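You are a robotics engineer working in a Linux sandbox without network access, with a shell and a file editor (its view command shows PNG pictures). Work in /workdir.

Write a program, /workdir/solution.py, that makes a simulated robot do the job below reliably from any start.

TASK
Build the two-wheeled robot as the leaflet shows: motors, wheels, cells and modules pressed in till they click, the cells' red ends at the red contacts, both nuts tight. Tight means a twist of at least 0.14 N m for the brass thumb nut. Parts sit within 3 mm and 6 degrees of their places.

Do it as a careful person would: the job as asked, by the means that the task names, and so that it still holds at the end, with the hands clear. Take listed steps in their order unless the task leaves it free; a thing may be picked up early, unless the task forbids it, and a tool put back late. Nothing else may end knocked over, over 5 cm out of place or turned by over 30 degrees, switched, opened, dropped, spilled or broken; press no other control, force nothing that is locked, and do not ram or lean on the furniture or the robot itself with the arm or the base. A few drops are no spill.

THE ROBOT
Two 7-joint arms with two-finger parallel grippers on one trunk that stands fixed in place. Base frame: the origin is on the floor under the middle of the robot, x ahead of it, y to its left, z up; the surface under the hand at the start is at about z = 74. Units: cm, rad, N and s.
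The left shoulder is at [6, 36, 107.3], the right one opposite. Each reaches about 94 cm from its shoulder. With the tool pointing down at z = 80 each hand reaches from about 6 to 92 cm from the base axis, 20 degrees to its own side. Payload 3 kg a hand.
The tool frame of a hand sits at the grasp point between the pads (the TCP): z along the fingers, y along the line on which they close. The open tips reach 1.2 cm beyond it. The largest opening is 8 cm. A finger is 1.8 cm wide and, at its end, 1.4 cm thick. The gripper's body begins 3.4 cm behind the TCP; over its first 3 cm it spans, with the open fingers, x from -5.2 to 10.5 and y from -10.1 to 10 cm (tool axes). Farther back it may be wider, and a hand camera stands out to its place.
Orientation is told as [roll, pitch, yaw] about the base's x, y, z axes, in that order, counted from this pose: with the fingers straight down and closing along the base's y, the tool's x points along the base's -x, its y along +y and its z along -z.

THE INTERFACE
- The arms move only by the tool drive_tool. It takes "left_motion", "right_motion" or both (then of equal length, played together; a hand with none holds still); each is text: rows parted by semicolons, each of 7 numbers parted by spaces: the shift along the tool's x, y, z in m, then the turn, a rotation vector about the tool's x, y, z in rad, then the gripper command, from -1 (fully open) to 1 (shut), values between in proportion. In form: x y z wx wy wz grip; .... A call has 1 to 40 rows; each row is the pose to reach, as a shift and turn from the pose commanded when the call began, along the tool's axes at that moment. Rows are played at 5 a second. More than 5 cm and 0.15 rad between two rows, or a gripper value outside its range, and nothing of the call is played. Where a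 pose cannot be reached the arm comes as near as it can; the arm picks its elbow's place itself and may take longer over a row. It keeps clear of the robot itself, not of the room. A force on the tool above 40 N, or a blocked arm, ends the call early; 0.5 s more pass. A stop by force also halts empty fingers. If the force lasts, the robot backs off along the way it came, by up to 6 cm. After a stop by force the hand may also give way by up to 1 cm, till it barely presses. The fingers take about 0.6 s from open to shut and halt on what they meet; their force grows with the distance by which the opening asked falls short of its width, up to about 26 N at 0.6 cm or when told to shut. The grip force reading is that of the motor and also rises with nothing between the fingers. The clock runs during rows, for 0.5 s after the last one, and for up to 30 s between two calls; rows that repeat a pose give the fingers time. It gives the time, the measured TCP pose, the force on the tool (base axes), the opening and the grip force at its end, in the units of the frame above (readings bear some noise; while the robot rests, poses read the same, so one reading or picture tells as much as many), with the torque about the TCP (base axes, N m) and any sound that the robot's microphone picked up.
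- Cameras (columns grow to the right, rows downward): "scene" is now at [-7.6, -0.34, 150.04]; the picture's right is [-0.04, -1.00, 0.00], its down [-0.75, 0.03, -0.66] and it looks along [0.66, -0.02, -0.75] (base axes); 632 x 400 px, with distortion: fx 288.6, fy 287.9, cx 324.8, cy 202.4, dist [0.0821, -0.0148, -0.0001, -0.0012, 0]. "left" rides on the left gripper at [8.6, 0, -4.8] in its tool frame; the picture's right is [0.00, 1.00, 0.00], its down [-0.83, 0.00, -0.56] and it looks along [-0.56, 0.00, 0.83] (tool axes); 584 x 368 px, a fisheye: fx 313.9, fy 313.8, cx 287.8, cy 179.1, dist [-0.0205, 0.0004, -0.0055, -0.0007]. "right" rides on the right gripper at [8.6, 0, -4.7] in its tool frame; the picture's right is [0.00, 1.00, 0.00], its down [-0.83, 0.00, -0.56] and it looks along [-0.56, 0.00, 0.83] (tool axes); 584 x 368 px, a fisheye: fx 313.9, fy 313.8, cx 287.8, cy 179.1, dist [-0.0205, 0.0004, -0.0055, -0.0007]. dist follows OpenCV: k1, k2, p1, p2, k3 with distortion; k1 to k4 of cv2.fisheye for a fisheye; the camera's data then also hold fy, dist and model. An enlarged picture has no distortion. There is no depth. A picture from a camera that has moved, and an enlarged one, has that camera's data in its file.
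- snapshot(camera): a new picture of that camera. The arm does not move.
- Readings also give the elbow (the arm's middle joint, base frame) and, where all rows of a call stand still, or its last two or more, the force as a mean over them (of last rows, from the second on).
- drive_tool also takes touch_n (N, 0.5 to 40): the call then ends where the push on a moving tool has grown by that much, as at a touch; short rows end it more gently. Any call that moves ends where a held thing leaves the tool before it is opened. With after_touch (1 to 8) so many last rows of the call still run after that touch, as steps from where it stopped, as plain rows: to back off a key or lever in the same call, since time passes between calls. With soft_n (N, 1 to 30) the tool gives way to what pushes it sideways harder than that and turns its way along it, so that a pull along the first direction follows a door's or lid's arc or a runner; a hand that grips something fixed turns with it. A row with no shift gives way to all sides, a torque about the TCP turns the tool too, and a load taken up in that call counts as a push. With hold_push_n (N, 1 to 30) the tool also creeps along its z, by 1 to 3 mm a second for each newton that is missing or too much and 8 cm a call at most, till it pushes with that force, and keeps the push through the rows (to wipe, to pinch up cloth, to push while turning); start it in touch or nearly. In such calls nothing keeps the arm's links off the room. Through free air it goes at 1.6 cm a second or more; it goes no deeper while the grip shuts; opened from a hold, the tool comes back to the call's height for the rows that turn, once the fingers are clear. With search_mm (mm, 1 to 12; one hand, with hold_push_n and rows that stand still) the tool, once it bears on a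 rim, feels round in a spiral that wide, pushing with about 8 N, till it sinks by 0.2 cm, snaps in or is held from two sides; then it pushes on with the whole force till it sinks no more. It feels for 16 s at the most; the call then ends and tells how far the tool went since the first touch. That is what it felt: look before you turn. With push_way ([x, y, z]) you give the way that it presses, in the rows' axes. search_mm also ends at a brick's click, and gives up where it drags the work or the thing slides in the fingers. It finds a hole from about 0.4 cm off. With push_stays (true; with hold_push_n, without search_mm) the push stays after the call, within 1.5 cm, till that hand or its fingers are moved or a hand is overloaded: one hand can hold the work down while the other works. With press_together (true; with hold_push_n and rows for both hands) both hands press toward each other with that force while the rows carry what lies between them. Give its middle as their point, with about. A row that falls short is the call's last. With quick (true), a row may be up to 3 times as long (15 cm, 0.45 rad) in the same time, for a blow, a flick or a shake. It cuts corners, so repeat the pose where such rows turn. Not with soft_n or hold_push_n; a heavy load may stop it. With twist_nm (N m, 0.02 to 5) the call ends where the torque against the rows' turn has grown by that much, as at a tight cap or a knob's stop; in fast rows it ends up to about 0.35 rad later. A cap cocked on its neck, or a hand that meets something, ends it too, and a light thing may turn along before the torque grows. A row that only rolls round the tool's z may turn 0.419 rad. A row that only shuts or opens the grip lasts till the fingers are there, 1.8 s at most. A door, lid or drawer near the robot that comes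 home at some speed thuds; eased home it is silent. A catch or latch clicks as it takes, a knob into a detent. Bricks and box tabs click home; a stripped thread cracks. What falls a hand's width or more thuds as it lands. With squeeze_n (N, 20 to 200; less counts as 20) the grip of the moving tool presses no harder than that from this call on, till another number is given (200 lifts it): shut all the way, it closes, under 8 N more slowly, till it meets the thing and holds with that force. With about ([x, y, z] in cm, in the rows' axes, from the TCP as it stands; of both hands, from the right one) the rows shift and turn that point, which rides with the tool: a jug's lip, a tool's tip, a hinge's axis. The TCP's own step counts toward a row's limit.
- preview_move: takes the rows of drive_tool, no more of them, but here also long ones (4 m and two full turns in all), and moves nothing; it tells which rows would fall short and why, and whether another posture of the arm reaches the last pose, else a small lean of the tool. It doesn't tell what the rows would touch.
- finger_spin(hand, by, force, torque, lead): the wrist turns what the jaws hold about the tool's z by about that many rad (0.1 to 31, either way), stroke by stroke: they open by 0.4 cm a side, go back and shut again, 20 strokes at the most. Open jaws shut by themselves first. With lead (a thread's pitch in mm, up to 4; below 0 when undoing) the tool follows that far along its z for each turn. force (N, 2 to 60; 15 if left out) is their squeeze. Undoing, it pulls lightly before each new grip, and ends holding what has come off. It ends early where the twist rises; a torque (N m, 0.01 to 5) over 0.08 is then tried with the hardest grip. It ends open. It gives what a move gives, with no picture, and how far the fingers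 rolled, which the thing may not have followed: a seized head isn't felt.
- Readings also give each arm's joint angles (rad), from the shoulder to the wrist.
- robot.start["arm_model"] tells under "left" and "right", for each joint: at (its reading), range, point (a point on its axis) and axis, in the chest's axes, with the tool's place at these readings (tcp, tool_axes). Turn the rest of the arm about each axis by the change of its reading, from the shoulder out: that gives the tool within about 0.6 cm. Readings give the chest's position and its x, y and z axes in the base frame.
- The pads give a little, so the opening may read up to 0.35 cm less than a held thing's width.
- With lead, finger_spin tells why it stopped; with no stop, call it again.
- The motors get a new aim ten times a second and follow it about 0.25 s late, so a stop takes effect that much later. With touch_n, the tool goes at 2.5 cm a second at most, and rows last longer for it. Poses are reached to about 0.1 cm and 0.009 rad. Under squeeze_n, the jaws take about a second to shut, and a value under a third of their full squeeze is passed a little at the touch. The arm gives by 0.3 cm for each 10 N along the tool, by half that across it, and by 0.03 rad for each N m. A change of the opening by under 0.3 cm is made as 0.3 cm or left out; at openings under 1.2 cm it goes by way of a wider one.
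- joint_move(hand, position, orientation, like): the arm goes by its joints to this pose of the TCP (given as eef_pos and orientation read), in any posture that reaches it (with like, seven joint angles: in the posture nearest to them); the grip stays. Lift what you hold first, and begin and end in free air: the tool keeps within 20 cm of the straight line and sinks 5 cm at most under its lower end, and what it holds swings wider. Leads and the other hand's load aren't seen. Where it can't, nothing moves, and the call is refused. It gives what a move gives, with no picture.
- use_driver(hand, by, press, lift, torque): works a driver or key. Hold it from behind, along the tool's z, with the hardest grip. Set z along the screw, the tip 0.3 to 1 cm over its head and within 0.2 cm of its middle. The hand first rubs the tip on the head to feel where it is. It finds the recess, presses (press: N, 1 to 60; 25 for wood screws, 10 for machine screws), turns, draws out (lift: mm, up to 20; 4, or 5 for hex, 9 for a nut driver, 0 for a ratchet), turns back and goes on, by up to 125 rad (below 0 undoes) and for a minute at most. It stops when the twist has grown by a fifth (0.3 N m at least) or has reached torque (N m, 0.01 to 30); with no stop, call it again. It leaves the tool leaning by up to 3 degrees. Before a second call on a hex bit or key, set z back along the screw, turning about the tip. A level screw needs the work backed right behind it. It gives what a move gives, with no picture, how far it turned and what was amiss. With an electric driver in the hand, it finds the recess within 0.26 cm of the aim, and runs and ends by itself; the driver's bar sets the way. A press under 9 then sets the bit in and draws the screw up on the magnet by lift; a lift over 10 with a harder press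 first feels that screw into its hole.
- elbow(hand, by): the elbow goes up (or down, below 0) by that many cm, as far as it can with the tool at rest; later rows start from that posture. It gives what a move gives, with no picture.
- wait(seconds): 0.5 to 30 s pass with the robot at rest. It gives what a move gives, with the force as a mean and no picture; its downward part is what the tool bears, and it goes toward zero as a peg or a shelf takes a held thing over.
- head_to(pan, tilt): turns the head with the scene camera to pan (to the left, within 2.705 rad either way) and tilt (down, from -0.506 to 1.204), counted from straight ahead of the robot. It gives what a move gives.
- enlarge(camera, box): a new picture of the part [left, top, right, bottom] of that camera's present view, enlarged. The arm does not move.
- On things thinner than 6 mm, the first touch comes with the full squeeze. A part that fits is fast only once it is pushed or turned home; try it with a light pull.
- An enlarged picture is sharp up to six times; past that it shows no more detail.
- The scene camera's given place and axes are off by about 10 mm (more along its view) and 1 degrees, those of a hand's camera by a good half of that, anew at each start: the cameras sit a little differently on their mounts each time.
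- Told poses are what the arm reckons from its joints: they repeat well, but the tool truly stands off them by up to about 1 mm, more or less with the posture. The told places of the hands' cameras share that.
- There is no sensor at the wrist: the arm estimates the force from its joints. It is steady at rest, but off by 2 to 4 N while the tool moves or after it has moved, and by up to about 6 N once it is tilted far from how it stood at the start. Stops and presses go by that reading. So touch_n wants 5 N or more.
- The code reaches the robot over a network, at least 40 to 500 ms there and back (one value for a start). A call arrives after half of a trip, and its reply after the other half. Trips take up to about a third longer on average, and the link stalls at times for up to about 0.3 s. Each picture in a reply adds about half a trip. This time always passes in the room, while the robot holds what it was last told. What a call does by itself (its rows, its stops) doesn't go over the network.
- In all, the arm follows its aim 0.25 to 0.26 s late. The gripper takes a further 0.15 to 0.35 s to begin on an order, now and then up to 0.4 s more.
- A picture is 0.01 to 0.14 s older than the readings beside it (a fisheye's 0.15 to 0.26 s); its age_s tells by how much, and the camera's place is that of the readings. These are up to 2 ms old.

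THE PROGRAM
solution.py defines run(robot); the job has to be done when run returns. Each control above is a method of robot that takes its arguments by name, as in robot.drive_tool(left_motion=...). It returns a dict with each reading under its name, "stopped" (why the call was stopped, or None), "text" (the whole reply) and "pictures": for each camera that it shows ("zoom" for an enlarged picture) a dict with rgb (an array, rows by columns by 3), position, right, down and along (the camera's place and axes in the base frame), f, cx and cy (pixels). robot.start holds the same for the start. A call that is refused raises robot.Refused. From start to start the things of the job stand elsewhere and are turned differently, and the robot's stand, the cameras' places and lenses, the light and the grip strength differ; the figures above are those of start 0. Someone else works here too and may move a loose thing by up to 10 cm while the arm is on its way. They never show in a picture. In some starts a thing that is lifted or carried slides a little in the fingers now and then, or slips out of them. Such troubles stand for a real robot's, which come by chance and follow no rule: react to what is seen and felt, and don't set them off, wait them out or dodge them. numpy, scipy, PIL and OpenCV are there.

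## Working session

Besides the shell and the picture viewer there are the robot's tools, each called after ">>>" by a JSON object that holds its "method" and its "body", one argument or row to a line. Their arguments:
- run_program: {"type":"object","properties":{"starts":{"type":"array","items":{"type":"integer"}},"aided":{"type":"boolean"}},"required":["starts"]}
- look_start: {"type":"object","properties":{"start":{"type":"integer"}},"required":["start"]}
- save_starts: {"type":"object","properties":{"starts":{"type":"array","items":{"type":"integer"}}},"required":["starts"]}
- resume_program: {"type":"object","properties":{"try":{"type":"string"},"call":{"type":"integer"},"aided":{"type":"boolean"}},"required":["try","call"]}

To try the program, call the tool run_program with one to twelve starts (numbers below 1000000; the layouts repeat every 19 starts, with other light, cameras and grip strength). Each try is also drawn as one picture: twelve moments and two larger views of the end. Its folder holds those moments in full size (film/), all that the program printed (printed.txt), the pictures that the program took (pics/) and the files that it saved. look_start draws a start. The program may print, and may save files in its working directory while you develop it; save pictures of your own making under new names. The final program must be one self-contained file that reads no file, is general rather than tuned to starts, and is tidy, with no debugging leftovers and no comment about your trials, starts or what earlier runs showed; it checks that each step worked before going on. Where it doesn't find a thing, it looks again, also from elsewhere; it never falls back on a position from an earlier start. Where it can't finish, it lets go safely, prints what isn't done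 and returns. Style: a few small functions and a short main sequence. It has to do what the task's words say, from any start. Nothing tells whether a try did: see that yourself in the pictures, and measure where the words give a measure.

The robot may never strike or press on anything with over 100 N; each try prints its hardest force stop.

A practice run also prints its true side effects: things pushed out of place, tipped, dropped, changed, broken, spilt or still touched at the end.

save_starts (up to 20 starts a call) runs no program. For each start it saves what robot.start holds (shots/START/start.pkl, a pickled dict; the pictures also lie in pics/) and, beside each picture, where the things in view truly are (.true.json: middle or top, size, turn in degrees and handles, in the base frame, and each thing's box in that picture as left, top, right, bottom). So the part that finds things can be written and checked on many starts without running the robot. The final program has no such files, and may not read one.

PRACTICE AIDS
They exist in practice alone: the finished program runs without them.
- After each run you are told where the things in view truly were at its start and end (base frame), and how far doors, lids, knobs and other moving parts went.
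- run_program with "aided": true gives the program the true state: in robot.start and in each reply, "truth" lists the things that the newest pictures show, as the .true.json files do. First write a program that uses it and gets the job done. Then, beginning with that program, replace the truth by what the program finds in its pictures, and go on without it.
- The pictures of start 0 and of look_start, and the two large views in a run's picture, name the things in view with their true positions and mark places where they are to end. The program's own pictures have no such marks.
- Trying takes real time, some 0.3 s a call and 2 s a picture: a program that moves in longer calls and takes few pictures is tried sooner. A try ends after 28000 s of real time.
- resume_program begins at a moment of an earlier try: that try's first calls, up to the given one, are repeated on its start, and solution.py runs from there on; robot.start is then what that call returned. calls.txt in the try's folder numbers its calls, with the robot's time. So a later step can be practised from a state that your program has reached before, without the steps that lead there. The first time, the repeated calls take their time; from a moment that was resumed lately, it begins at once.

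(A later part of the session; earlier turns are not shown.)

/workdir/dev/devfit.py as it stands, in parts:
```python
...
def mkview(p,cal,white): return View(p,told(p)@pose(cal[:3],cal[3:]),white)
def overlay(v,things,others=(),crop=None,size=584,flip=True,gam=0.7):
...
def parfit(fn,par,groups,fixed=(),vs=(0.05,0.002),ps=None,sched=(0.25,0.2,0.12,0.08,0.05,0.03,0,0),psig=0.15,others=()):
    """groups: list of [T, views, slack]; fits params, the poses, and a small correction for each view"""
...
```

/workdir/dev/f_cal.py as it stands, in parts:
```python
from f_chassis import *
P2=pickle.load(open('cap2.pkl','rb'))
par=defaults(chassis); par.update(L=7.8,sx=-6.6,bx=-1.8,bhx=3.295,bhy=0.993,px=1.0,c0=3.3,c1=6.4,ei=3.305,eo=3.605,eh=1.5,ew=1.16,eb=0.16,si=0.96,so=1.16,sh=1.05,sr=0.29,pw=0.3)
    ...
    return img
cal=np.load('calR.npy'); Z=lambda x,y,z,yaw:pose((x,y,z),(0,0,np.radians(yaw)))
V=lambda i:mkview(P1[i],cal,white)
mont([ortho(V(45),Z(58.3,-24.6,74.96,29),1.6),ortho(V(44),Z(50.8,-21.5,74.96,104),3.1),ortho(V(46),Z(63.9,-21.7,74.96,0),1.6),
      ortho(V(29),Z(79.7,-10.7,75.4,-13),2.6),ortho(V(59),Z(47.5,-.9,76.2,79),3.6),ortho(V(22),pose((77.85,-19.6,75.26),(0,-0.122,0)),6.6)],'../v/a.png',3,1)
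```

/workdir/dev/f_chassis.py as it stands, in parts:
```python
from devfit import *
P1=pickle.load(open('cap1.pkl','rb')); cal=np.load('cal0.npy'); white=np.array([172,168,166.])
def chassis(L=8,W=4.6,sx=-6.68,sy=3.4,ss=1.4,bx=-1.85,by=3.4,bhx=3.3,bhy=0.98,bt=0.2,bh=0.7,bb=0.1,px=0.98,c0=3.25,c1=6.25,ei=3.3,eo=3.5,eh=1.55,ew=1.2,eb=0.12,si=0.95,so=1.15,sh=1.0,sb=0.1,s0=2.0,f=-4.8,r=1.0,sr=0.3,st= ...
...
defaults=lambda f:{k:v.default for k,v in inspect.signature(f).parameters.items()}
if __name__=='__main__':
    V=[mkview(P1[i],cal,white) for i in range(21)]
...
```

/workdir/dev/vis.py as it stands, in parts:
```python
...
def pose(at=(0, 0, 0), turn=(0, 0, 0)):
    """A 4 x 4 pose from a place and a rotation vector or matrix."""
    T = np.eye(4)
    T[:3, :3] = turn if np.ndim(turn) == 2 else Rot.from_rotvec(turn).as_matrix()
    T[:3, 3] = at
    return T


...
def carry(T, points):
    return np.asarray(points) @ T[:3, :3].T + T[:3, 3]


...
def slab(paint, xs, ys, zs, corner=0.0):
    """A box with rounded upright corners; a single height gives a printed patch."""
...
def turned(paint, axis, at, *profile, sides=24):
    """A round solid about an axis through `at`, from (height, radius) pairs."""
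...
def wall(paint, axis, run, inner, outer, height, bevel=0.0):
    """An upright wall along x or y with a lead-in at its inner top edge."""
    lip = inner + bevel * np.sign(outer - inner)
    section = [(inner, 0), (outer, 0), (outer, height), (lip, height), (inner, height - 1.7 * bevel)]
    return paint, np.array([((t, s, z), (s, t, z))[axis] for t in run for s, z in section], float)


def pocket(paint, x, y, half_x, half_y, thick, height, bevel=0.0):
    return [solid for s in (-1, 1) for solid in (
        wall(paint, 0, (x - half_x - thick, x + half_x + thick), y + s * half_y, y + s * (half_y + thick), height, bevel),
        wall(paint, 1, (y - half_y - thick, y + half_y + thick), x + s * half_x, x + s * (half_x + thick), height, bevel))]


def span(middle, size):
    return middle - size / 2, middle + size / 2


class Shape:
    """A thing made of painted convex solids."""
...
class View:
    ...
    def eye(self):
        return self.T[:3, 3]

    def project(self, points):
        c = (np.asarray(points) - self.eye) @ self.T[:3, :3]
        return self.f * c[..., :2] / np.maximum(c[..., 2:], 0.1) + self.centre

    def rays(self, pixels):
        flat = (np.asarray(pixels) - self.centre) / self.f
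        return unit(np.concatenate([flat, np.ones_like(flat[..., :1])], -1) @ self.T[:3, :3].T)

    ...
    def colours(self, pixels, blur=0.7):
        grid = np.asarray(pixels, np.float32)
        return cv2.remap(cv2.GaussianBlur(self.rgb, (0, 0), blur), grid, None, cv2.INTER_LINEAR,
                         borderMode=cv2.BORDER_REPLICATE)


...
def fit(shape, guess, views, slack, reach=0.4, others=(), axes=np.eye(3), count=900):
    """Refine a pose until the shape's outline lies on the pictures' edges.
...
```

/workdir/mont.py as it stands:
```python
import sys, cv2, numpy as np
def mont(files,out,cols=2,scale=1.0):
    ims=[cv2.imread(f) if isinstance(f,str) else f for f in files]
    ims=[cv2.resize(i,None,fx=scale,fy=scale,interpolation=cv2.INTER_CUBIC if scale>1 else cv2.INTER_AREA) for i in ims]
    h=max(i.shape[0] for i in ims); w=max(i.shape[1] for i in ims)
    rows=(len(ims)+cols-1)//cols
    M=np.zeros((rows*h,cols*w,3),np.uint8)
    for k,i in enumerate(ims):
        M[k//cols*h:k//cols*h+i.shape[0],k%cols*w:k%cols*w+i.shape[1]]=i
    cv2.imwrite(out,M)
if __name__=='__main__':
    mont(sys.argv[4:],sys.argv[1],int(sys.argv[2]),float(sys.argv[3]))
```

View /workdir/v/a.png

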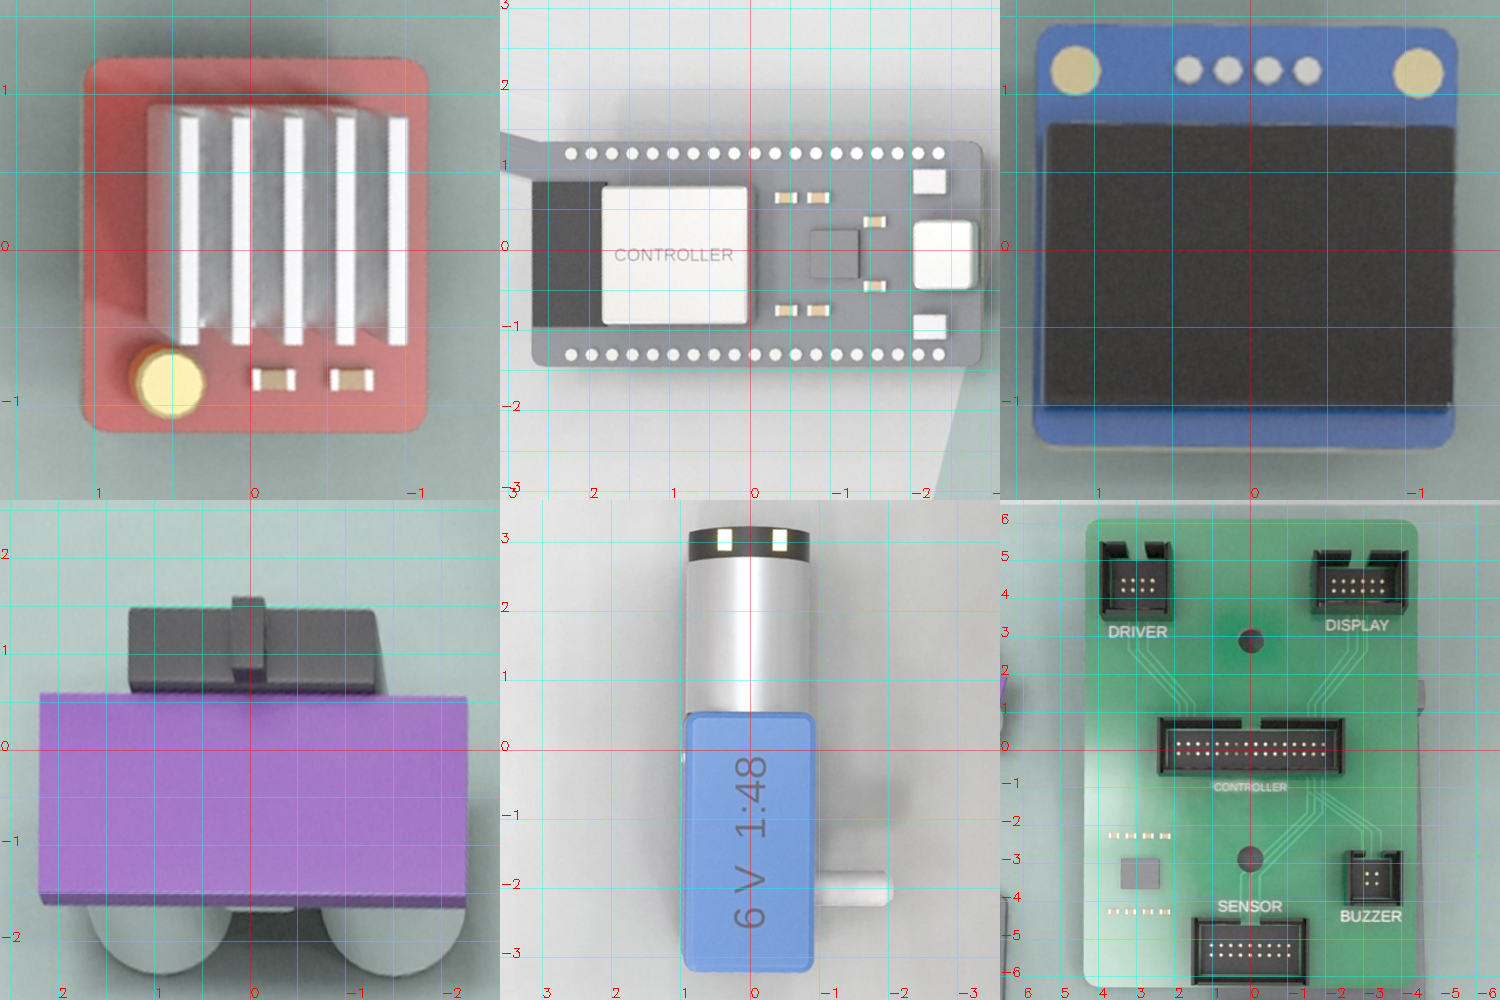

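```bash
cd /workdir/dev; cat > f_parts.py <<'E'
from devfit import *
import inspect
defaults=lambda f:{k:v.default for k,v in inspect.signature(f).parameters.items()}
P1=pickle.load(open('cap1.pkl','rb')); P2=pickle.load(open('cap2.pkl','rb')); cR=np.load('calR.npy'); cL=np.load('calL.npy'); white=np.array([172,168,166.])
R=lambda *I:[mkview(P1[i],cR,white) for i in I]; L=lambda *I:[mkview(P2[i],cL,white) for i in I]
Z=lambda x,y,z,yaw:pose((x,y,z),(0,0,np.radians(yaw)))
def socket(x,y,hx,hy,t,h,b,k):
    w=pocket('black',x,y,hx,hy,t,h,b)[:3]
    return w+[wall('black',1,(y+s*k,y+s*(hy+t)),x+hx,x+hx+t,h,b) for s in(-1,1)]+[slab('black',span(x,2*hx),span(y,2*hy),(0,0.03))]
def pins(x,y,n,pz): return [slab('gold',span(x+i*0.254,0.064),span(y+(j-(n-1)/2)*0.254,0.064),(0.03,pz)) for i in(-.5,.5) for j in range(n)]
def deck(x0=-6.25,x1=6.1,W=4.4,th=0.16,hr=0.34,hx=2.9,t=0.2,h=0.7,b=0.1,k=0.25,pz=0.1,ax=4.3,ay=3.0,ahx=0.7,ahy=0.7,bx=4.3,by=-2.85,bhx=0.5,bhy=1.0,cx=0,chx=0.5,chy=2.2,dx=-3.35,dy=-3.2,dh=0.5,ex=-5.25,ehx=0.6,ehy=1.25,qx=-3.25,qy=2.9,qw=1.0,ql=0.8,qh=0.1):
    S=[slab('edge',(x0,x1),(-W,W),(-th,-0.003),0.4),slab('board',(x0,x1),(-W,W),-0.003,0.4),slab('grey',span(qx,ql),span(qy,qw),(0,qh))]
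    S+=[turned('bore',2,(s*hx,0,0),(0,hr),sides=16) for s in(-1,1)]
    for x,y,a,c,n in((ax,ay,ahx,ahy,4),(bx,by,bhx,bhy,6),(cx,0,chx,chy,16),(dx,dy,dh,dh,2),(ex,0,ehx,ehy,9)):
        S+=socket(x,y,a,c,t,h,b,k)+pins(x,y,n,pz)
    return S
def plug(x,hx,hy,h,k=0.15,kw=0.15): return [slab('black',span(x,2*hx),(-hy,hy),(0,h)),slab('black',(x+hx,x+hx+k),(-kw,kw),(0,h))]
def pcb(c,hx,hy,z0,z1,r): return [slab('edge',(-hx,hx),(-hy,hy),(z0,z1-0.003),r),slab(c,(-hx,hx),(-hy,hy),z1-0.003,r)]
def driver(X=1.2,Y=1.1,z0=0.8,z1=0.96,px=0,phx=0.65,phy=0.65,h0=-0.5,h1=0.9,hy=0.7,hz=2.0,gx=-0.83,gy=0.58,gr=0.22,gz=1.25):
    return plug(px,phx,phy,z0)+pcb('red',X,Y,z0,z1,0.2)+[slab('steel',(h0,h1),(-hy,hy),(z1,hz)),turned('gold',2,(gx,gy,0),(z1,gr),(gz,gr),sides=16)]
def screen(X=1.35,Y=1.35,z0=0.8,z1=0.96,px=0,phx=0.45,phy=0.95,h0=-1.1,h1=0.75,hy=1.3,hz=1.2,gx=1.08,gy=1.1,gr=0.16):
    return plug(px,phx,phy,z0)+pcb('navy',X,Y,z0,z1,0.2)+[slab('black',(h0,h1),(-hy,hy),(z1,hz))]+[turned('gold',2,(gx,s*gy,0),(z1,gr),sides=12) for s in(-1,1)]
def controller(X=1.4,Y=2.8,z0=0.8,z1=0.96,px=0,phx=0.45,phy=2.15,h0=0.1,h1=1.9,hx=0.85,hz=1.26,ax=0.9,az=1.0,u0=-2.75,u1=-2.0,ux=0.42,uz=1.26,bx=0.9,by=-2.15):
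    return plug(px,phx,phy,z0)+pcb('grey',X,Y,z0,z1,0.2)+[slab('white',(-hx,hx),(h0,h1),(z1,hz)),slab('black',(-ax,ax),(h1,Y),(z1,az)),slab('white',(-ux,ux),(u0,u1),(z1,uz),0.1)]+[slab('white',span(s*bx,0.3),span(by,0.4),(z1,z1+0.12)) for s in(-1,1)]
def buzzer(r=0.9,z0=0.8,z1=1.8,c=0.12,ph=0.45,k=0.15,kw=0.15,mx=-0.55,ml=0.22,mw=0.5,dr=0.15):
    return plug(0,ph,ph,z0,k,kw)+[turned('black',2,(0,0,0),(z0,r),(z1-c,r),(z1,r-c),sides=32),slab('white',span(mx,ml),span(0,mw),z1),turned('steel',2,(0,0,0),(z1,dr),sides=12)]
def sensor(Y=2.25,z0=0.8,z1=2.9,b0=0.45,b1=0.6,phx=0.55,phy=1.25,ph=0.8,k=0.15,kw=0.15,cy=1.25,cz=1.9,cr=0.8,c0=-0.75):
    return plug(0,phx,phy,ph,k,kw)+[slab('purple',(b0,b1),(-Y,Y),(z0,z1))]+[turned('steel',0,(0,s*cy,cz),(c0,cr),(b0,cr)) for s in(-1,1)]
def motor(c,s):
    def f(x0=-3.25,x1=0.5,Y=0.95,H=2.2,x2=2.8,x3=3.25,cr=1.05,cy=0.88,sx=-2.0,sz=1.1,sl=2.0,sr=0.27,e=0.08):
        body=np.concatenate([slab(c,(x0+a*e,x1-a*e),(-Y+b*e,Y-b*e),(d*e,H-d*e))[1] for a,b,d in((0,1,1),(1,0,1),(1,1,0))])
        a=np.r_[np.linspace(-1,1,9)]; ring=[(cy*t,H/2+g*np.sqrt(cr**2-(cy*t)**2)) for t in a for g in(-1,1)]
        can=lambda p,u,v:(p,np.array([(x,y,z) for x in(u,v) for y,z in ring]))
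        return [(c,body),can('steel',x1,x2),can('black',x2,x3),turned('white',1,(sx,0,sz),(s*Y,sr),(s*(sl-0.1),sr),(s*sl,sr-0.1),sides=16)]
    return f
def cell(L=3.25,r=0.9,y=-2.3,e=0.06,n=0.3,m=0.72):
    return [turned('green',1,(0,0,0),(y,r),(L-e,r),(L,r-e)),turned('red',1,(0,0,0),(-L+0.05,r-e),(-L+0.05+e,r),(y,r)),turned('steel',1,(0,0,0),(-L,n),(-L+0.05,n),sides=16),turned('steel',1,(0,0,0),(L,m))]
def nut(r=1.08,z0=0.6,H=1.6,n=0.75,b=0.33):
    return [turned('brass',2,(0,0,0),(z0,r),(H,r)),turned('brass',2,(0,0,0),(0,n),(z0,n)),turned('tarnish',2,(0,0,0),(H,b),sides=16)]
def spacer(r=0.7,H=2.8,b=0.35,c=0.08):
    return [turned('alu',2,(0,0,0),(0,r),(H,r)),turned('bore',2,(0,0,0),(H,b),sides=16)]
def wheel(r=2.7,w=0.8,c=0.15,hr=2.0,hy=0.8,br=0.7,by=0.95,rr=0.42,bo=0.3,iy=0.95):
    o=(0,0,0)
    return [turned('black',1,o,(-w,r-c),(-w+c,r),(w-c,r),(w,r-c),sides=48),turned('hub',1,o,(-w-0.01,hr),(w+0.01,hr),sides=48),turned('hub',1,o,(-by,br-0.1),(-w,br),(w,br),(iy,br-0.1)),turned('red',1,o,(-by,rr)),turned('bore',1,o,(iy,bo))]
flat=(1,1,0.1,0.003,0.003,0.1)
jobs={'deck':(deck,[[pose((77.85,-19.6,75.26),(0,-0.122,0)),R(21,22,23,24,25),(1,1,1,.1,.1,.1)]],('hx',)),
'driver':(driver,[[Z(58.3,-24.6,74,29),R(35,40,45,50,55),flat]],()),
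'screen':(screen,[[Z(63.9,-21.7,74,0),R(36,41,46,51,56),flat]],()),
'controller':(controller,[[Z(50.8,-21.5,74,104),R(34,39,44,49,54),flat]],()),
'buzzer':(buzzer,[[Z(64.5,-10.5,74,-13),R(33,38,43,48,53),flat]],()),
'sensor':(sensor,[[Z(79.7,-10.7,74.75,-13)@pose(turn=(0,-np.pi/2,0))@pose((0,0,-1.45)),R(27,29,31),(1,1,0.1,.01,.01,0.1)]],()),
'blue':(motor('blue',-1),[[Z(47.5,-.9,74,79),R(57,58,59,60,61),flat]],()),
'yellow':(motor('yellow',1),[[Z(56.1,17.9,74.1,-12),L(5,10,15,20,25),flat]],()),
'cell':(cell,[[Z(46.4,24.1,75,-56),L(6,11,16,21,26),flat]],()),
'nut':(nut,[[Z(75.5,25.7,74.1,0),L(29,30),flat]],()),
'spacer':(spacer,[[Z(52,11.6,74.1,0),L(7,12,17,22,27),flat]],()),
'wheel':(wheel,[[Z(71.5,-11,77,0),R(26,28,30),(1,1,0.1,.02,.001,.03)]],())}
if __name__=='__main__':
    ims=[]
    for k in sys.argv[1:]:
        fn,G,fx=jobs[k]; print('==',k)
        par,RR,corr=parfit(fn,defaults(fn),G,fixed=fx,vs=(0.06,0.003)); sh=Shape(*fn(**par))
        ims+=[overlay(RR[i][0],[(sh,RR[i][1])],size=380,crop=1.15) for i in ((0,-1) if k!='deck' else ())]
        if k=='deck': mont([overlay(RR[i][0],[(sh,RR[i][1])],size=780,crop=1.0) for i in(2,4)],'../v/b.png',2,1)
    if ims: mont(ims,'../v/a.png',4,1)
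E
python3 f_parts.py deck driver screen controller buzzer sensor blue yellow cell nut spacer wheel
```

```text
== deck
x0=-6.290, x1=6.104, W=4.400, th=0.249, hr=0.349, t=0.224, h=0.692, b=0.123?, k=0.251, pz=0.137, ax=4.306, ay=3.002, ahx=0.693, ahy=0.690, bx=4.301, by=-2.805, bhx=0.494, bhy=0.990, cx=0.004, chx=0.490, chy=2.193, dx=-3.399, dy=-3.205, dh=0.487, ex=-5.294, ehx=0.637, ehy=1.293, qx=-3.301, qy=2.911, qw=0.977?, ql=0.787?, qh=0.161?
seen [0.57 0.62 0.59 0.59 0.67]
pose [ 77.897 -19.582  75.255] [-0.137 -6.896 -0.213]
== driver
X=1.207, Y=1.106, z0=0.782, z1=0.948, px=-0.001, phx=0.681, phy=0.683, h0=-0.497, h1=0.892, hy=0.697, hz=1.935, gx=-0.870, gy=0.592, gr=0.196, gz=1.243
seen [0.66 0.67 0.53 0.66 0.63]
pose [ 58.349 -24.626  73.971] [-0.004 -0.027 28.918]
== screen
X=1.354, Y=1.356, z0=0.787, z1=0.952, px=-0.003, phx=0.481, phy=0.980, h0=-1.122, h1=0.643, hy=1.291, hz=1.201, gx=1.052, gy=1.100, gr=0.160
seen [0.66 0.65 0.67 0.69 0.48]
pose [ 64.013 -21.665  73.974] [-0.029 -0.089 -0.422]
== controller
X=1.404, Y=2.793, z0=0.784, z1=0.958, px=-0.005, phx=0.481, phy=2.177, h0=0.023, h1=1.804, hx=0.835, hz=1.259, ax=0.905, az=1.002, u0=-2.754, u1=-2.027, ux=0.410, uz=1.253, bx=0.901, by=-2.167
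seen [0.67 0.7  0.74 0.71 0.64]
pose [ 50.874 -21.533  73.972] [ -0.039  -0.033 104.1  ]
== buzzer
r=0.900, z0=0.883, z1=1.791, c=0.114, ph=0.482, k=0.002, kw=0.176?, mx=-0.601, ml=0.209, mw=0.508, dr=0.162
seen [0.74 0.77 0.72 0.76 0.68]
pose [ 64.538 -10.51   73.967] [ -0.057   0.024 -12.979]
== sensor
Y=2.241, z0=0.789, z1=2.878, b0=0.396, b1=0.552, phx=0.658, phy=1.286, ph=0.737, k=0.111, kw=0.157, cy=1.299, cz=1.881, cr=0.802, c0=-0.619
seen [0.66 0.69 0.65]
pose [ 81.194 -11.049  74.686] [-10.645 -89.474 -10.535]
== blue
x0=-3.216?, x1=0.561?, Y=0.927, H=2.312, x2=2.815?, x3=3.264?, cr=1.038, cy=0.901, sx=-2.124?, sz=1.270, sl=2.132, sr=0.216, e=0.094
seen [0.66 0.66 0.74 0.73 0.67]
pose [47.562 -0.908 73.883] [-0.384  0.088 78.637]
== yellow
x0=-3.223?, x1=0.561?, Y=0.946, H=2.297, x2=2.802?, x3=3.245?, cr=1.038, cy=0.899, sx=-2.083?, sz=1.160, sl=2.247, sr=0.270, e=0.127
seen [0.67 0.62 0.64 0.73 0.69]
pose [56.089 17.883 74.036] [  0.046   0.404 -11.388]
== cell
L=3.240, r=0.913, y=-2.213, e=0.065, n=0.357, m=0.680
seen [0.62 0.62 0.63 0.69 0.61]
pose [46.355 24.099 74.993] [ -0.046   0.091 -56.216]
== nut
r=1.102, z0=0.673, H=1.561, n=0.760, b=0.341
seen [0.76 0.65]
pose [75.497 25.721 74.045] [ 0.029  0.167 -8.726]
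== spacer
r=0.698, H=2.782, b=0.347, c=0.080?
seen [0.62 0.68 0.62 0.66 0.55]
pose [52.07  11.543 74.107] [-0.087 -0.056 -4.699]
== wheel
r=2.678, w=0.792, c=0.203, hr=1.954, hy=0.800?, br=0.700?, by=0.714, rr=0.435, bo=0.317, iy=0.857?
seen [0.53 0.76 0.6 ]
pose [ 71.558 -10.907  76.941] [0.34  0.    0.113]
```

View /workdir/v/a.png

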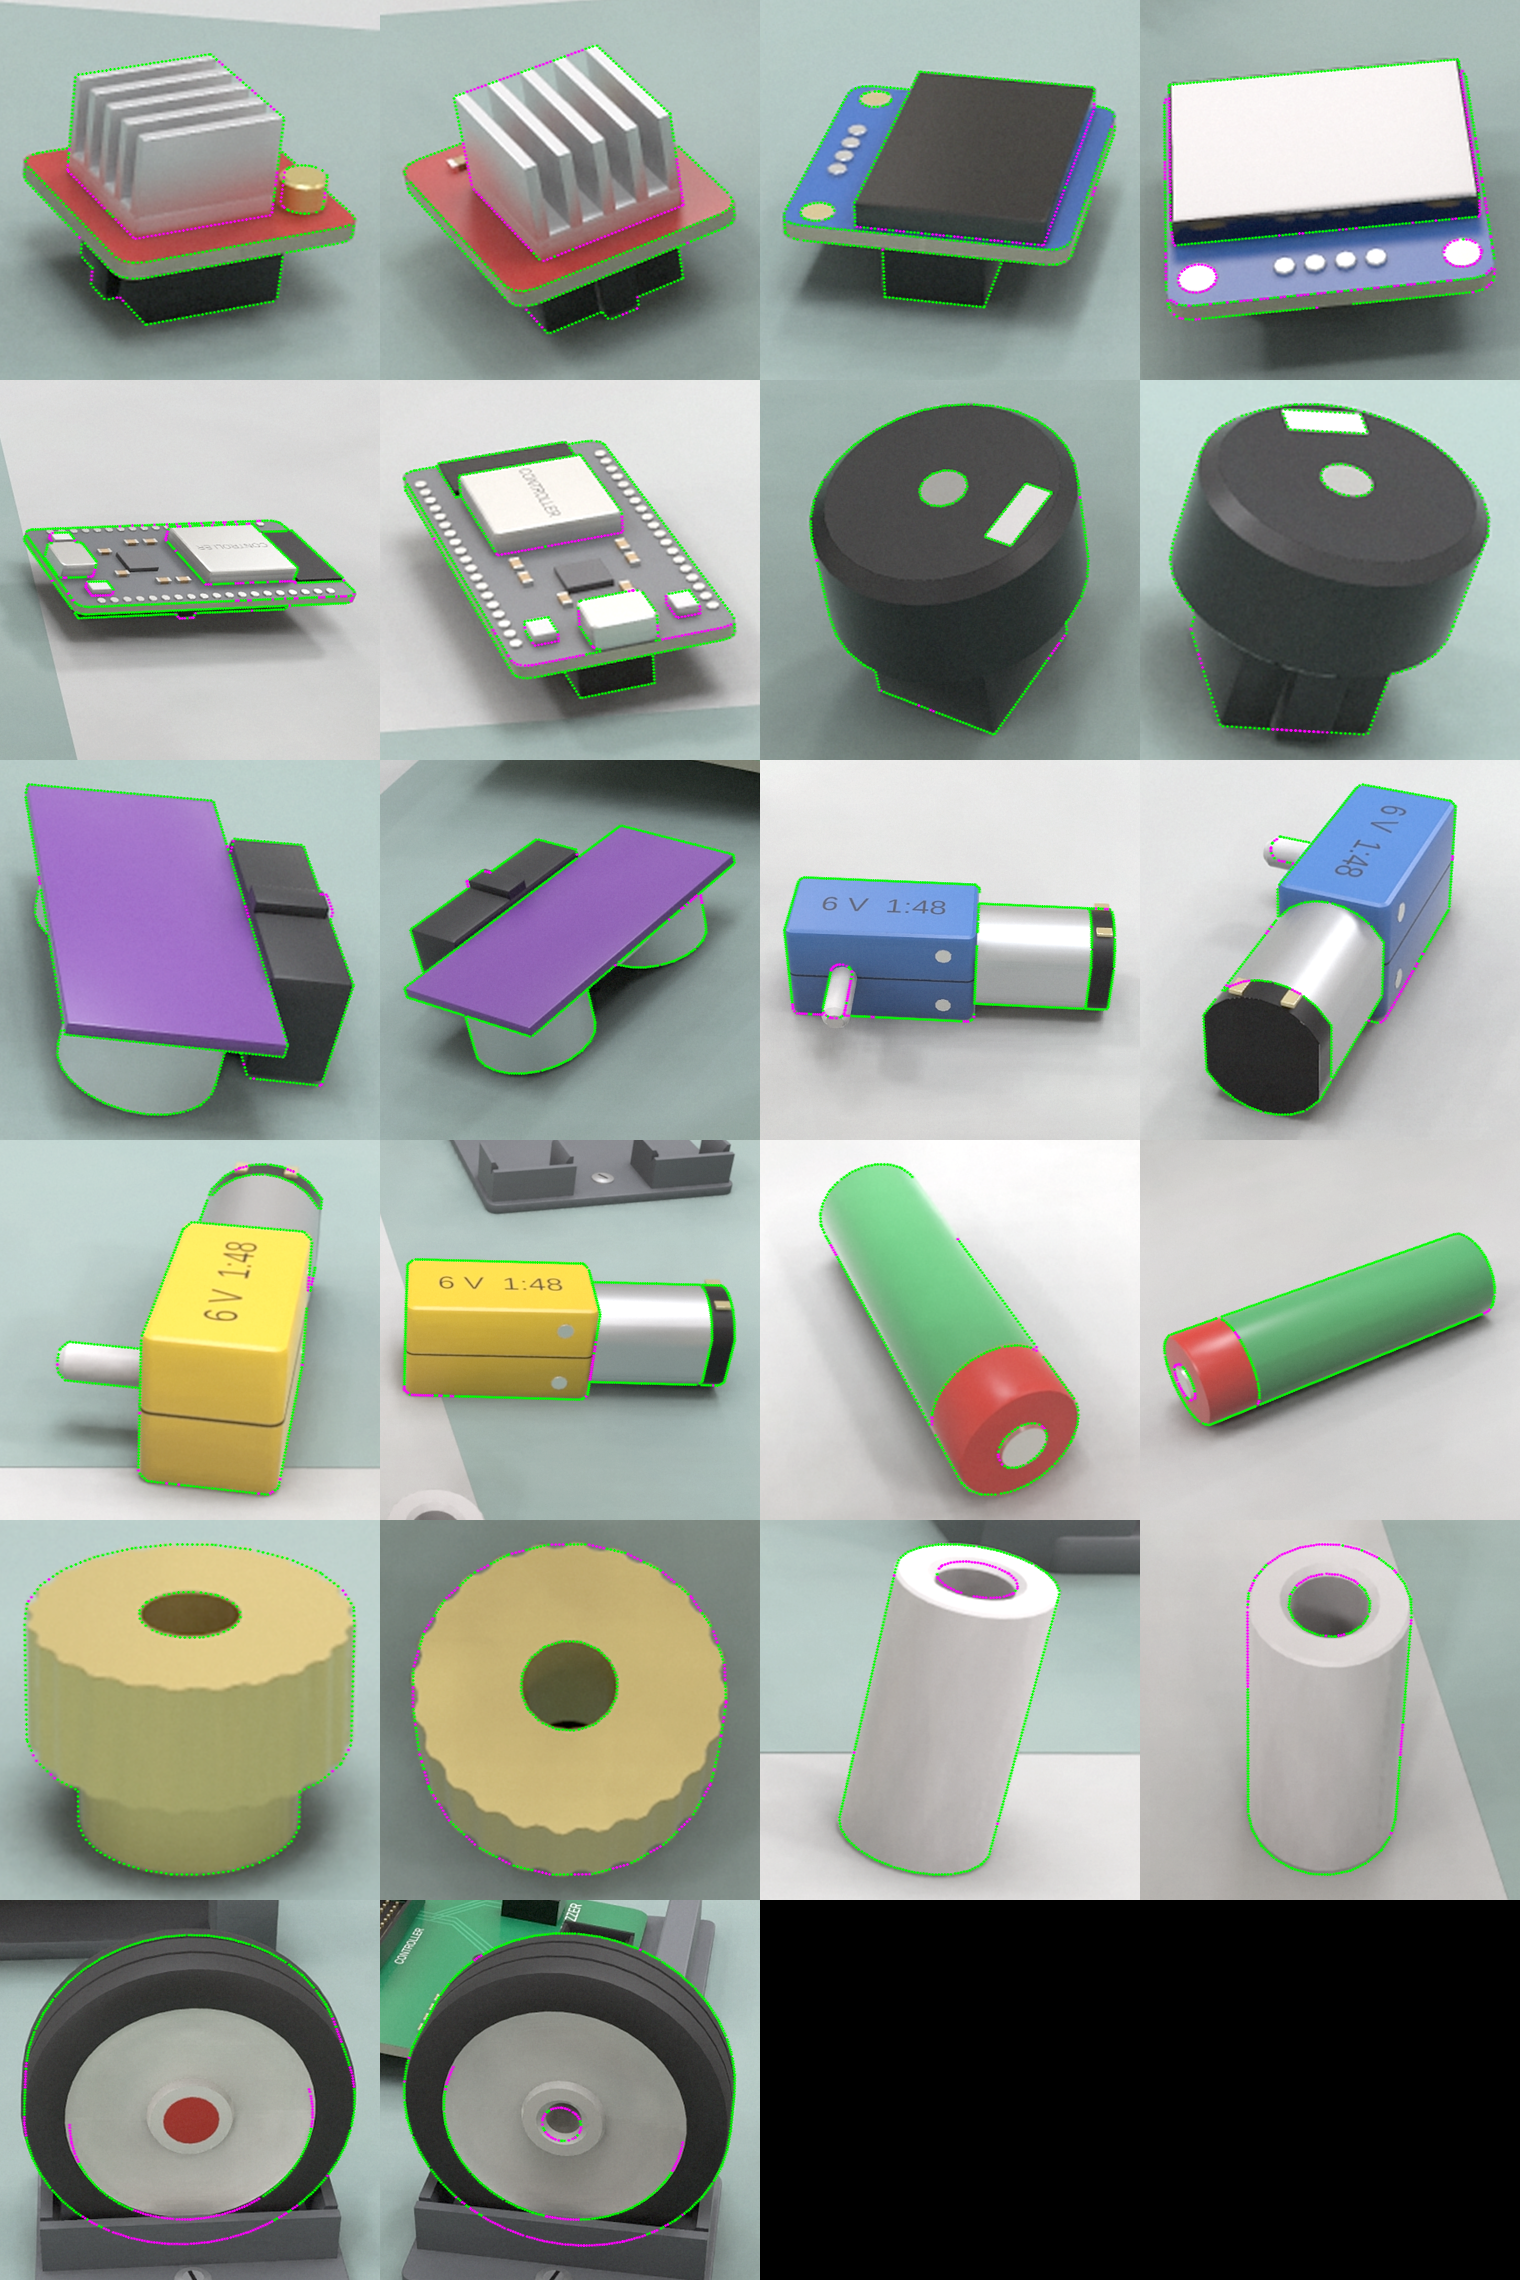

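View /workdir/v/b.png

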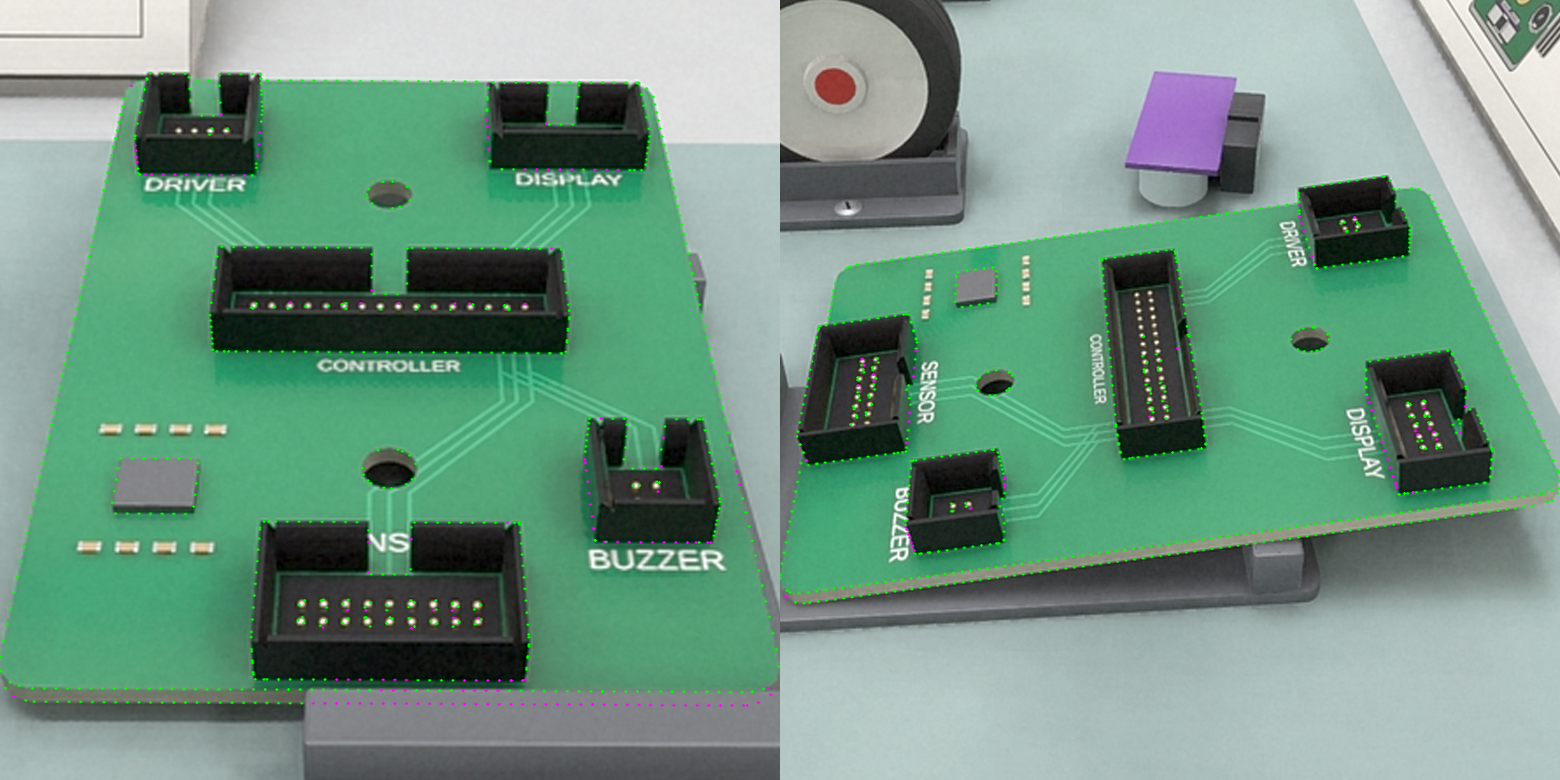

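```bash
cd /workdir/dev
cat > shapes.py <<'E'
from vis import *

STUDS = (-4.8, 1.0)
HOLDERS = (3.3, 6.4)
BAY = (-1.8, 3.4)
SHAFT = (-2.1, 1.1)
PLUGS = {"driver": (4.3, 3.0, 0.675, 0.675), "screen": (4.3, -2.8, 0.475, 0.975), "buzzer": (-3.4, -3.2, 0.475, 0.475),
         "controller": (0.0, 0.0, 0.475, 2.175), "sensor": (-5.3, 0.0, 0.625, 1.275)}


def chassis_solids():
    yield slab("alu", (-8.6, 7.8), (-4.6, 4.6), (-0.3, 0), 0.5)
    yield from (turned("steel", 2, (x, 0, 0), (0, 0.29), (3.65, 0.29), (3.8, 0.17), sides=12) for x in STUDS)
    for s, mark, contact in ((1, "yellow", "black"), (-1, "blue", "red")):
        yield slab(mark, span(-6.6, 1.4), span(s * BAY[1], 1.4), 0, 0.3)
        yield from pocket("black", BAY[0], s * BAY[1], 3.295, 0.993, 0.2, 0.7, 0.1)
        for x in HOLDERS:
            yield wall(contact, 0, span(x, 2.32), s * 3.305, s * 3.605, 1.5, 0.16)
            yield from (wall("black", 1, (s * 2.0, s * 3.305), x + d * 0.96, x + d * 1.16, 1.05, 0.1) for d in (-1, 1))


def deck_solids():
    yield from circuit_board("board", (-6.3, 6.1), (-4.4, 4.4), -0.25, 0, 0.4)
    yield slab("grey", span(-3.3, 0.8), span(2.9, 1.0), (0, 0.15))
    yield from (turned("bore", 2, (x, 0, 0), (0, 0.35), sides=16) for x in (-2.9, 2.9))
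    for x, y, half_x, half_y in PLUGS.values():
        half_x, half_y = half_x + 0.035, half_y + 0.035
        yield from pocket("black", x, y, half_x, half_y, 0.2, 0.7, 0.1)[:3]
        yield from (wall("black", 1, (y + s * 0.25, y + s * (half_y + 0.2)), x + half_x, x + half_x + 0.2, 0.7, 0.1) for s in (-1, 1))
        yield slab("black", span(x, 2 * half_x), span(y, 2 * half_y), (0, 0.03))


def circuit_board(paint, xs, ys, bottom=0.8, top=0.96, corner=0.2):
    return slab("edge", xs, ys, (bottom, top - 0.003), corner), slab(paint, xs, ys, top - 0.003, corner)


def module(name, *solids):
    half_x, half_y = PLUGS[name][2:]
    return Shape(slab("black", (-half_x, half_x), (-half_y, half_y), (0, 0.8)),
                 slab("black", (half_x, half_x + 0.14), (-0.16, 0.16), (0, 0.7)), *solids)


def motor(paint, side):
    corners = [slab(paint, (-3.25 + a, 0.55 - a), (-0.95 + b, 0.95 - b), (c, 2.2 - c))[1] for a, b, c in 0.09 * (1 - np.eye(3))]
    ring = [(y, 1.1 + s * np.sqrt(1.04 ** 2 - y * y)) for y in np.linspace(-0.9, 0.9, 9) for s in (-1, 1)]
    can = [(paint, np.array([(x, y, z) for x in xs for y, z in ring])) for paint, xs in (("steel", (0.55, 2.8)), ("black", (2.8, 3.25)))]
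    shaft = turned("white", 1, (SHAFT[0], 0, SHAFT[1]), (side * 0.95, 0.27), (side * 2.15, 0.27), (side * 2.25, 0.17), sides=16)
    return Shape((paint, np.concatenate(corners)), *can, shaft)


ORIGIN = (0, 0, 0)
CHASSIS = Shape(*chassis_solids())
SHAPES = {
    "yellow motor": motor("yellow", 1),
    "blue motor": motor("blue", -1),
    "cell": Shape(turned("green", 1, ORIGIN, (-2.21, 0.912), (3.19, 0.912), (3.25, 0.85)),
                  turned("red", 1, ORIGIN, (-3.19, 0.85), (-3.13, 0.912), (-2.21, 0.912)),
                  turned("steel", 1, ORIGIN, (-3.25, 0.35), (-3.19, 0.35), sides=16), turned("steel", 1, ORIGIN, (3.25, 0.68))),
    "spacer": Shape(turned("alu", 2, ORIGIN, (0, 0.7), (2.8, 0.7)), turned("bore", 2, ORIGIN, (2.8, 0.35), sides=16)),
    "deck": Shape(*deck_solids()),
    "nut": Shape(turned("brass", 2, ORIGIN, (0.68, 1.1), (1.58, 1.1)), turned("brass", 2, ORIGIN, (0, 0.755), (0.68, 0.755)),
                 turned("tarnish", 2, ORIGIN, (1.58, 0.34), sides=16)),
    "screen": module("screen", *circuit_board("navy", (-1.35, 1.35), (-1.35, 1.35)), slab("black", (-1.12, 0.645), (-1.29, 1.29), (0.96, 1.21)),
                     *(turned("gold", 2, (1.05, y, 0), (0.96, 0.16), sides=12) for y in (-1.1, 1.1))),
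    "driver": module("driver", *circuit_board("red", (-1.2, 1.2), (-1.1, 1.1)), slab("steel", (-0.5, 0.9), (-0.7, 0.7), (0.96, 1.95)),
                     turned("gold", 2, (-0.87, 0.6, 0), (0.96, 0.2), (1.26, 0.2), sides=16)),
    "buzzer": module("buzzer", turned("black", 2, ORIGIN, (0.8, 0.8), (0.9, 0.9), (1.69, 0.9), (1.8, 0.785), sides=32),
                     slab("white", span(-0.6, 0.2), span(0, 0.5), 1.8), turned("steel", 2, ORIGIN, (1.8, 0.16), sides=12)),
    "sensor": module("sensor", slab("purple", (0.39, 0.55), (-2.25, 2.25), (0.8, 2.9)),
                     *(turned("steel", 0, (0, y, 1.9), (-0.65, 0.8), (0.39, 0.8)) for y in (-1.3, 1.3))),
    "controller": module("controller", *circuit_board("grey", (-1.4, 1.4), (-2.8, 2.8)), slab("white", (-0.84, 0.84), (0.02, 1.8), (0.96, 1.27)),
                         slab("black", (-0.9, 0.9), (1.8, 2.8), (0.96, 1.0)), slab("white", (-0.41, 0.41), (-2.75, -2.03), (0.96, 1.26), 0.1),
                         *(slab("white", span(x, 0.3), span(-2.17, 0.4), (0.96, 1.08)) for x in (-0.9, 0.9))),
}
E
cat > f_fix.py <<'E'
from f_parts import *
from shapes import CHASSIS,SHAPES
CR=pose((66.485,4.012,77.037),(0,0,np.radians(-0.04))); CL=pose((66.395,3.992,77.19),(0,0,np.radians(0.2)))
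def wheel(r=2.69,w=0.8,c=0.2,hr=1.95,by=0.85,rr=0.43,bo=0.32,iy=0.85,hy=0.75,bx=2.7,bw=2.0,bz=-2.7,hx=2.4,ry=0.85,t=0.2,h=1.3):
    o=(0,0,0)
    return [turned('black',1,o,(-hy,r-c),(-w+c,r),(w-c,r),(hy,r-c),sides=48),turned('hub',1,o,(-hy,hr),sides=48),turned('hub',1,o,(hy,hr),sides=48),turned('red',1,o,(-by,rr)),turned('bore',1,o,(iy,bo)),
      slab('jig',(-bx,bx),(-bw,bw),(-3,bz),0.3)]+[(p,q+[0,0,-3]) for p,q in pocket('jig',0,0,hx,ry,t,h,0.05)]
G=[[Z(71.5,-11,77,0),R(26,28,30,25),(1,1,0.1,.02,.001,.03)],[Z(71.5,19,77,180),R(9,10,11),(1,1,0.1,.02,.001,.03)]]
par,RR,_=parfit(wheel,defaults(wheel),G); sh=Shape(*wheel(**par))
ims=[overlay(RR[i][0],[(sh,RR[i][1])],size=380,crop=1.15) for i in (0,1,2,5)]
def ortho(v,T,xs,ys,s=12):
    gx=np.arange(xs[1],xs[0],-1/s); gy=np.arange(ys[1],ys[0],-1/s); X=np.stack([*np.meshgrid(gx,gy,indexing='ij'),np.zeros((len(gx),len(gy)))],-1)
    img=(255*np.clip(v.colours(v.project(carry(T,X)),0.4)/1.35,0,1)**0.8).astype('uint8')[:,:,::-1].copy()
    for k in range(-60,60,5):
        o=img.copy(); p=int((xs[1]-k)*s); q=int((ys[1]-k)*s)
        if 0<=p<len(gx): o[p,:]=(0,255,255); cv2.putText(img,str(k),(0,p),0,0.45,(0,0,255))
        if 0<=q<len(gy): o[:,q]=(0,255,255); cv2.putText(img,str(k),(q,len(gx)-3),0,0.45,(0,0,255))
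        img=cv2.addWeighted(img,0.7,o,0.3,0)
    return img
v=mkview(P2[38],np.zeros(6),np.array([160,156,156.])); T,seen,F=fit(CHASSIS,CR,[v],(3,3,.01,.001,.001,.03),reach=1.5); T,seen,F=fit(CHASSIS,T,[v],(3,3,.01,.001,.001,.03),reach=0.5); print(T[:3,3],seen)
v=mkview(P2[37],np.zeros(6),np.array([160,156,156.]))
big=ortho(v,T@pose((0,0,-3)),(-22,26),(-50,45),16)
mont(ims,'../v/b.png',4,1); b=cv2.imread('../v/b.png'); cv2.imwrite('../v/a.png',np.vstack([b,big[:,:1520]]))
# leaflet corners and hand corners from picture rays
def ray(v,u,w,off,s=0.9): return v.rays(np.array([583.5-(u-off[0])/s,583.5-(w-off[1])/s]))
for i,off,pts,y in((34,(0,526),dict(camlow=(150,837),camout=(113,793),camtop=(149,768),camin=(182,814),boxlo=(409,836),boxhi=(409,768),tip=(312,940),bodyR=(356,815),bodyL=(273,815),wristR=(391,725),wristL=(234,725),link5=(102,650),link5b=(195,752)),None),
   (35,(526,526),dict(boxL=(757,817),boxR=(823,817),bodyL=(603,835),bodyR=(976,835),bodybot=(960,856),pilot=(957,670)),None),(36,(1052,526),dict(tipout=(1124,956),tipin=(1208,956),padtop=(1208,858),knee=(1060,740),kneein=(1147,765),top=(1060,693),black=(1151,956)),None)):
    v=mkview(P2[i],cR,white)
    for k,(u,w) in pts.items():
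        d=ray(v,u,w,off); dy={'boxlo':-1.3,'boxhi':-1.3,'bodyR':-9,'bodyL':-9,'boxL':-5.2,'boxR':-5.2}.get(k,0) if i==34 else (-5.2 if k.startswith('box') else -0.9 if i==36 else -1)
        X=v.eye+d*(8+dy-v.eye[1])/d[1]; print(i,k,np.round([45-X[0],88-X[2]],1),end='; ')
    print()
E
python3 f_fix.py
```

```text
r=2.693, w=0.634, c=0.088, hr=2.000, by=0.848, rr=0.445, bo=0.320?, iy=0.850?, hy=0.792, bx=2.596, bw=1.999, bz=-2.692, hx=2.238, ry=0.936, t=0.248, h=1.200
seen [0.76 0.71 0.75 0.8  0.8  0.78 0.77]
pose [ 71.583 -10.958  76.928] [-0.026  0.003  0.041]
pose [71.574 19.081 76.884] [  0.002   1.176 179.704]
[65.732  4.229 77.039] 0.7690986683082387
34 camlow [ 9.1 -4.7]; 34 camout [11.2 -7.2]; 34 camtop [ 9.1 -8.6]; 34 camin [ 7.3 -6. ]; 34 boxlo [-5.3 -4.5]; 34 boxhi [-5.3 -8.2]; 34 tip [-0.1  1.1]; 34 bodyR [-1.8 -4. ]; 34 bodyL [ 1.6 -4. ]; 34 wristR [ -4.5 -11. ]; 34 wristL [  4.3 -11. ]; 34 link5 [ 11.7 -15.1]; 34 link5b [ 6.5 -9.5]; 
35 boxL [ 1.4 -4.5]; 35 boxR [-1.7 -4.6]; 35 bodyL [10.  -4.4]; 35 bodyR [-10.3  -4.5]; 35 bodybot [-9.5 -3.3]; 35 pilot [ -9.2 -13.3]; 
36 tipout [3.3 1.1]; 36 tipin [1.8 1.1]; 36 padtop [ 1.8 -0.6]; 36 knee [ 4.4 -2.7]; 36 kneein [ 2.9 -2.2]; 36 top [ 4.4 -3.5]; 36 black [2.8 1.1]; 
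```

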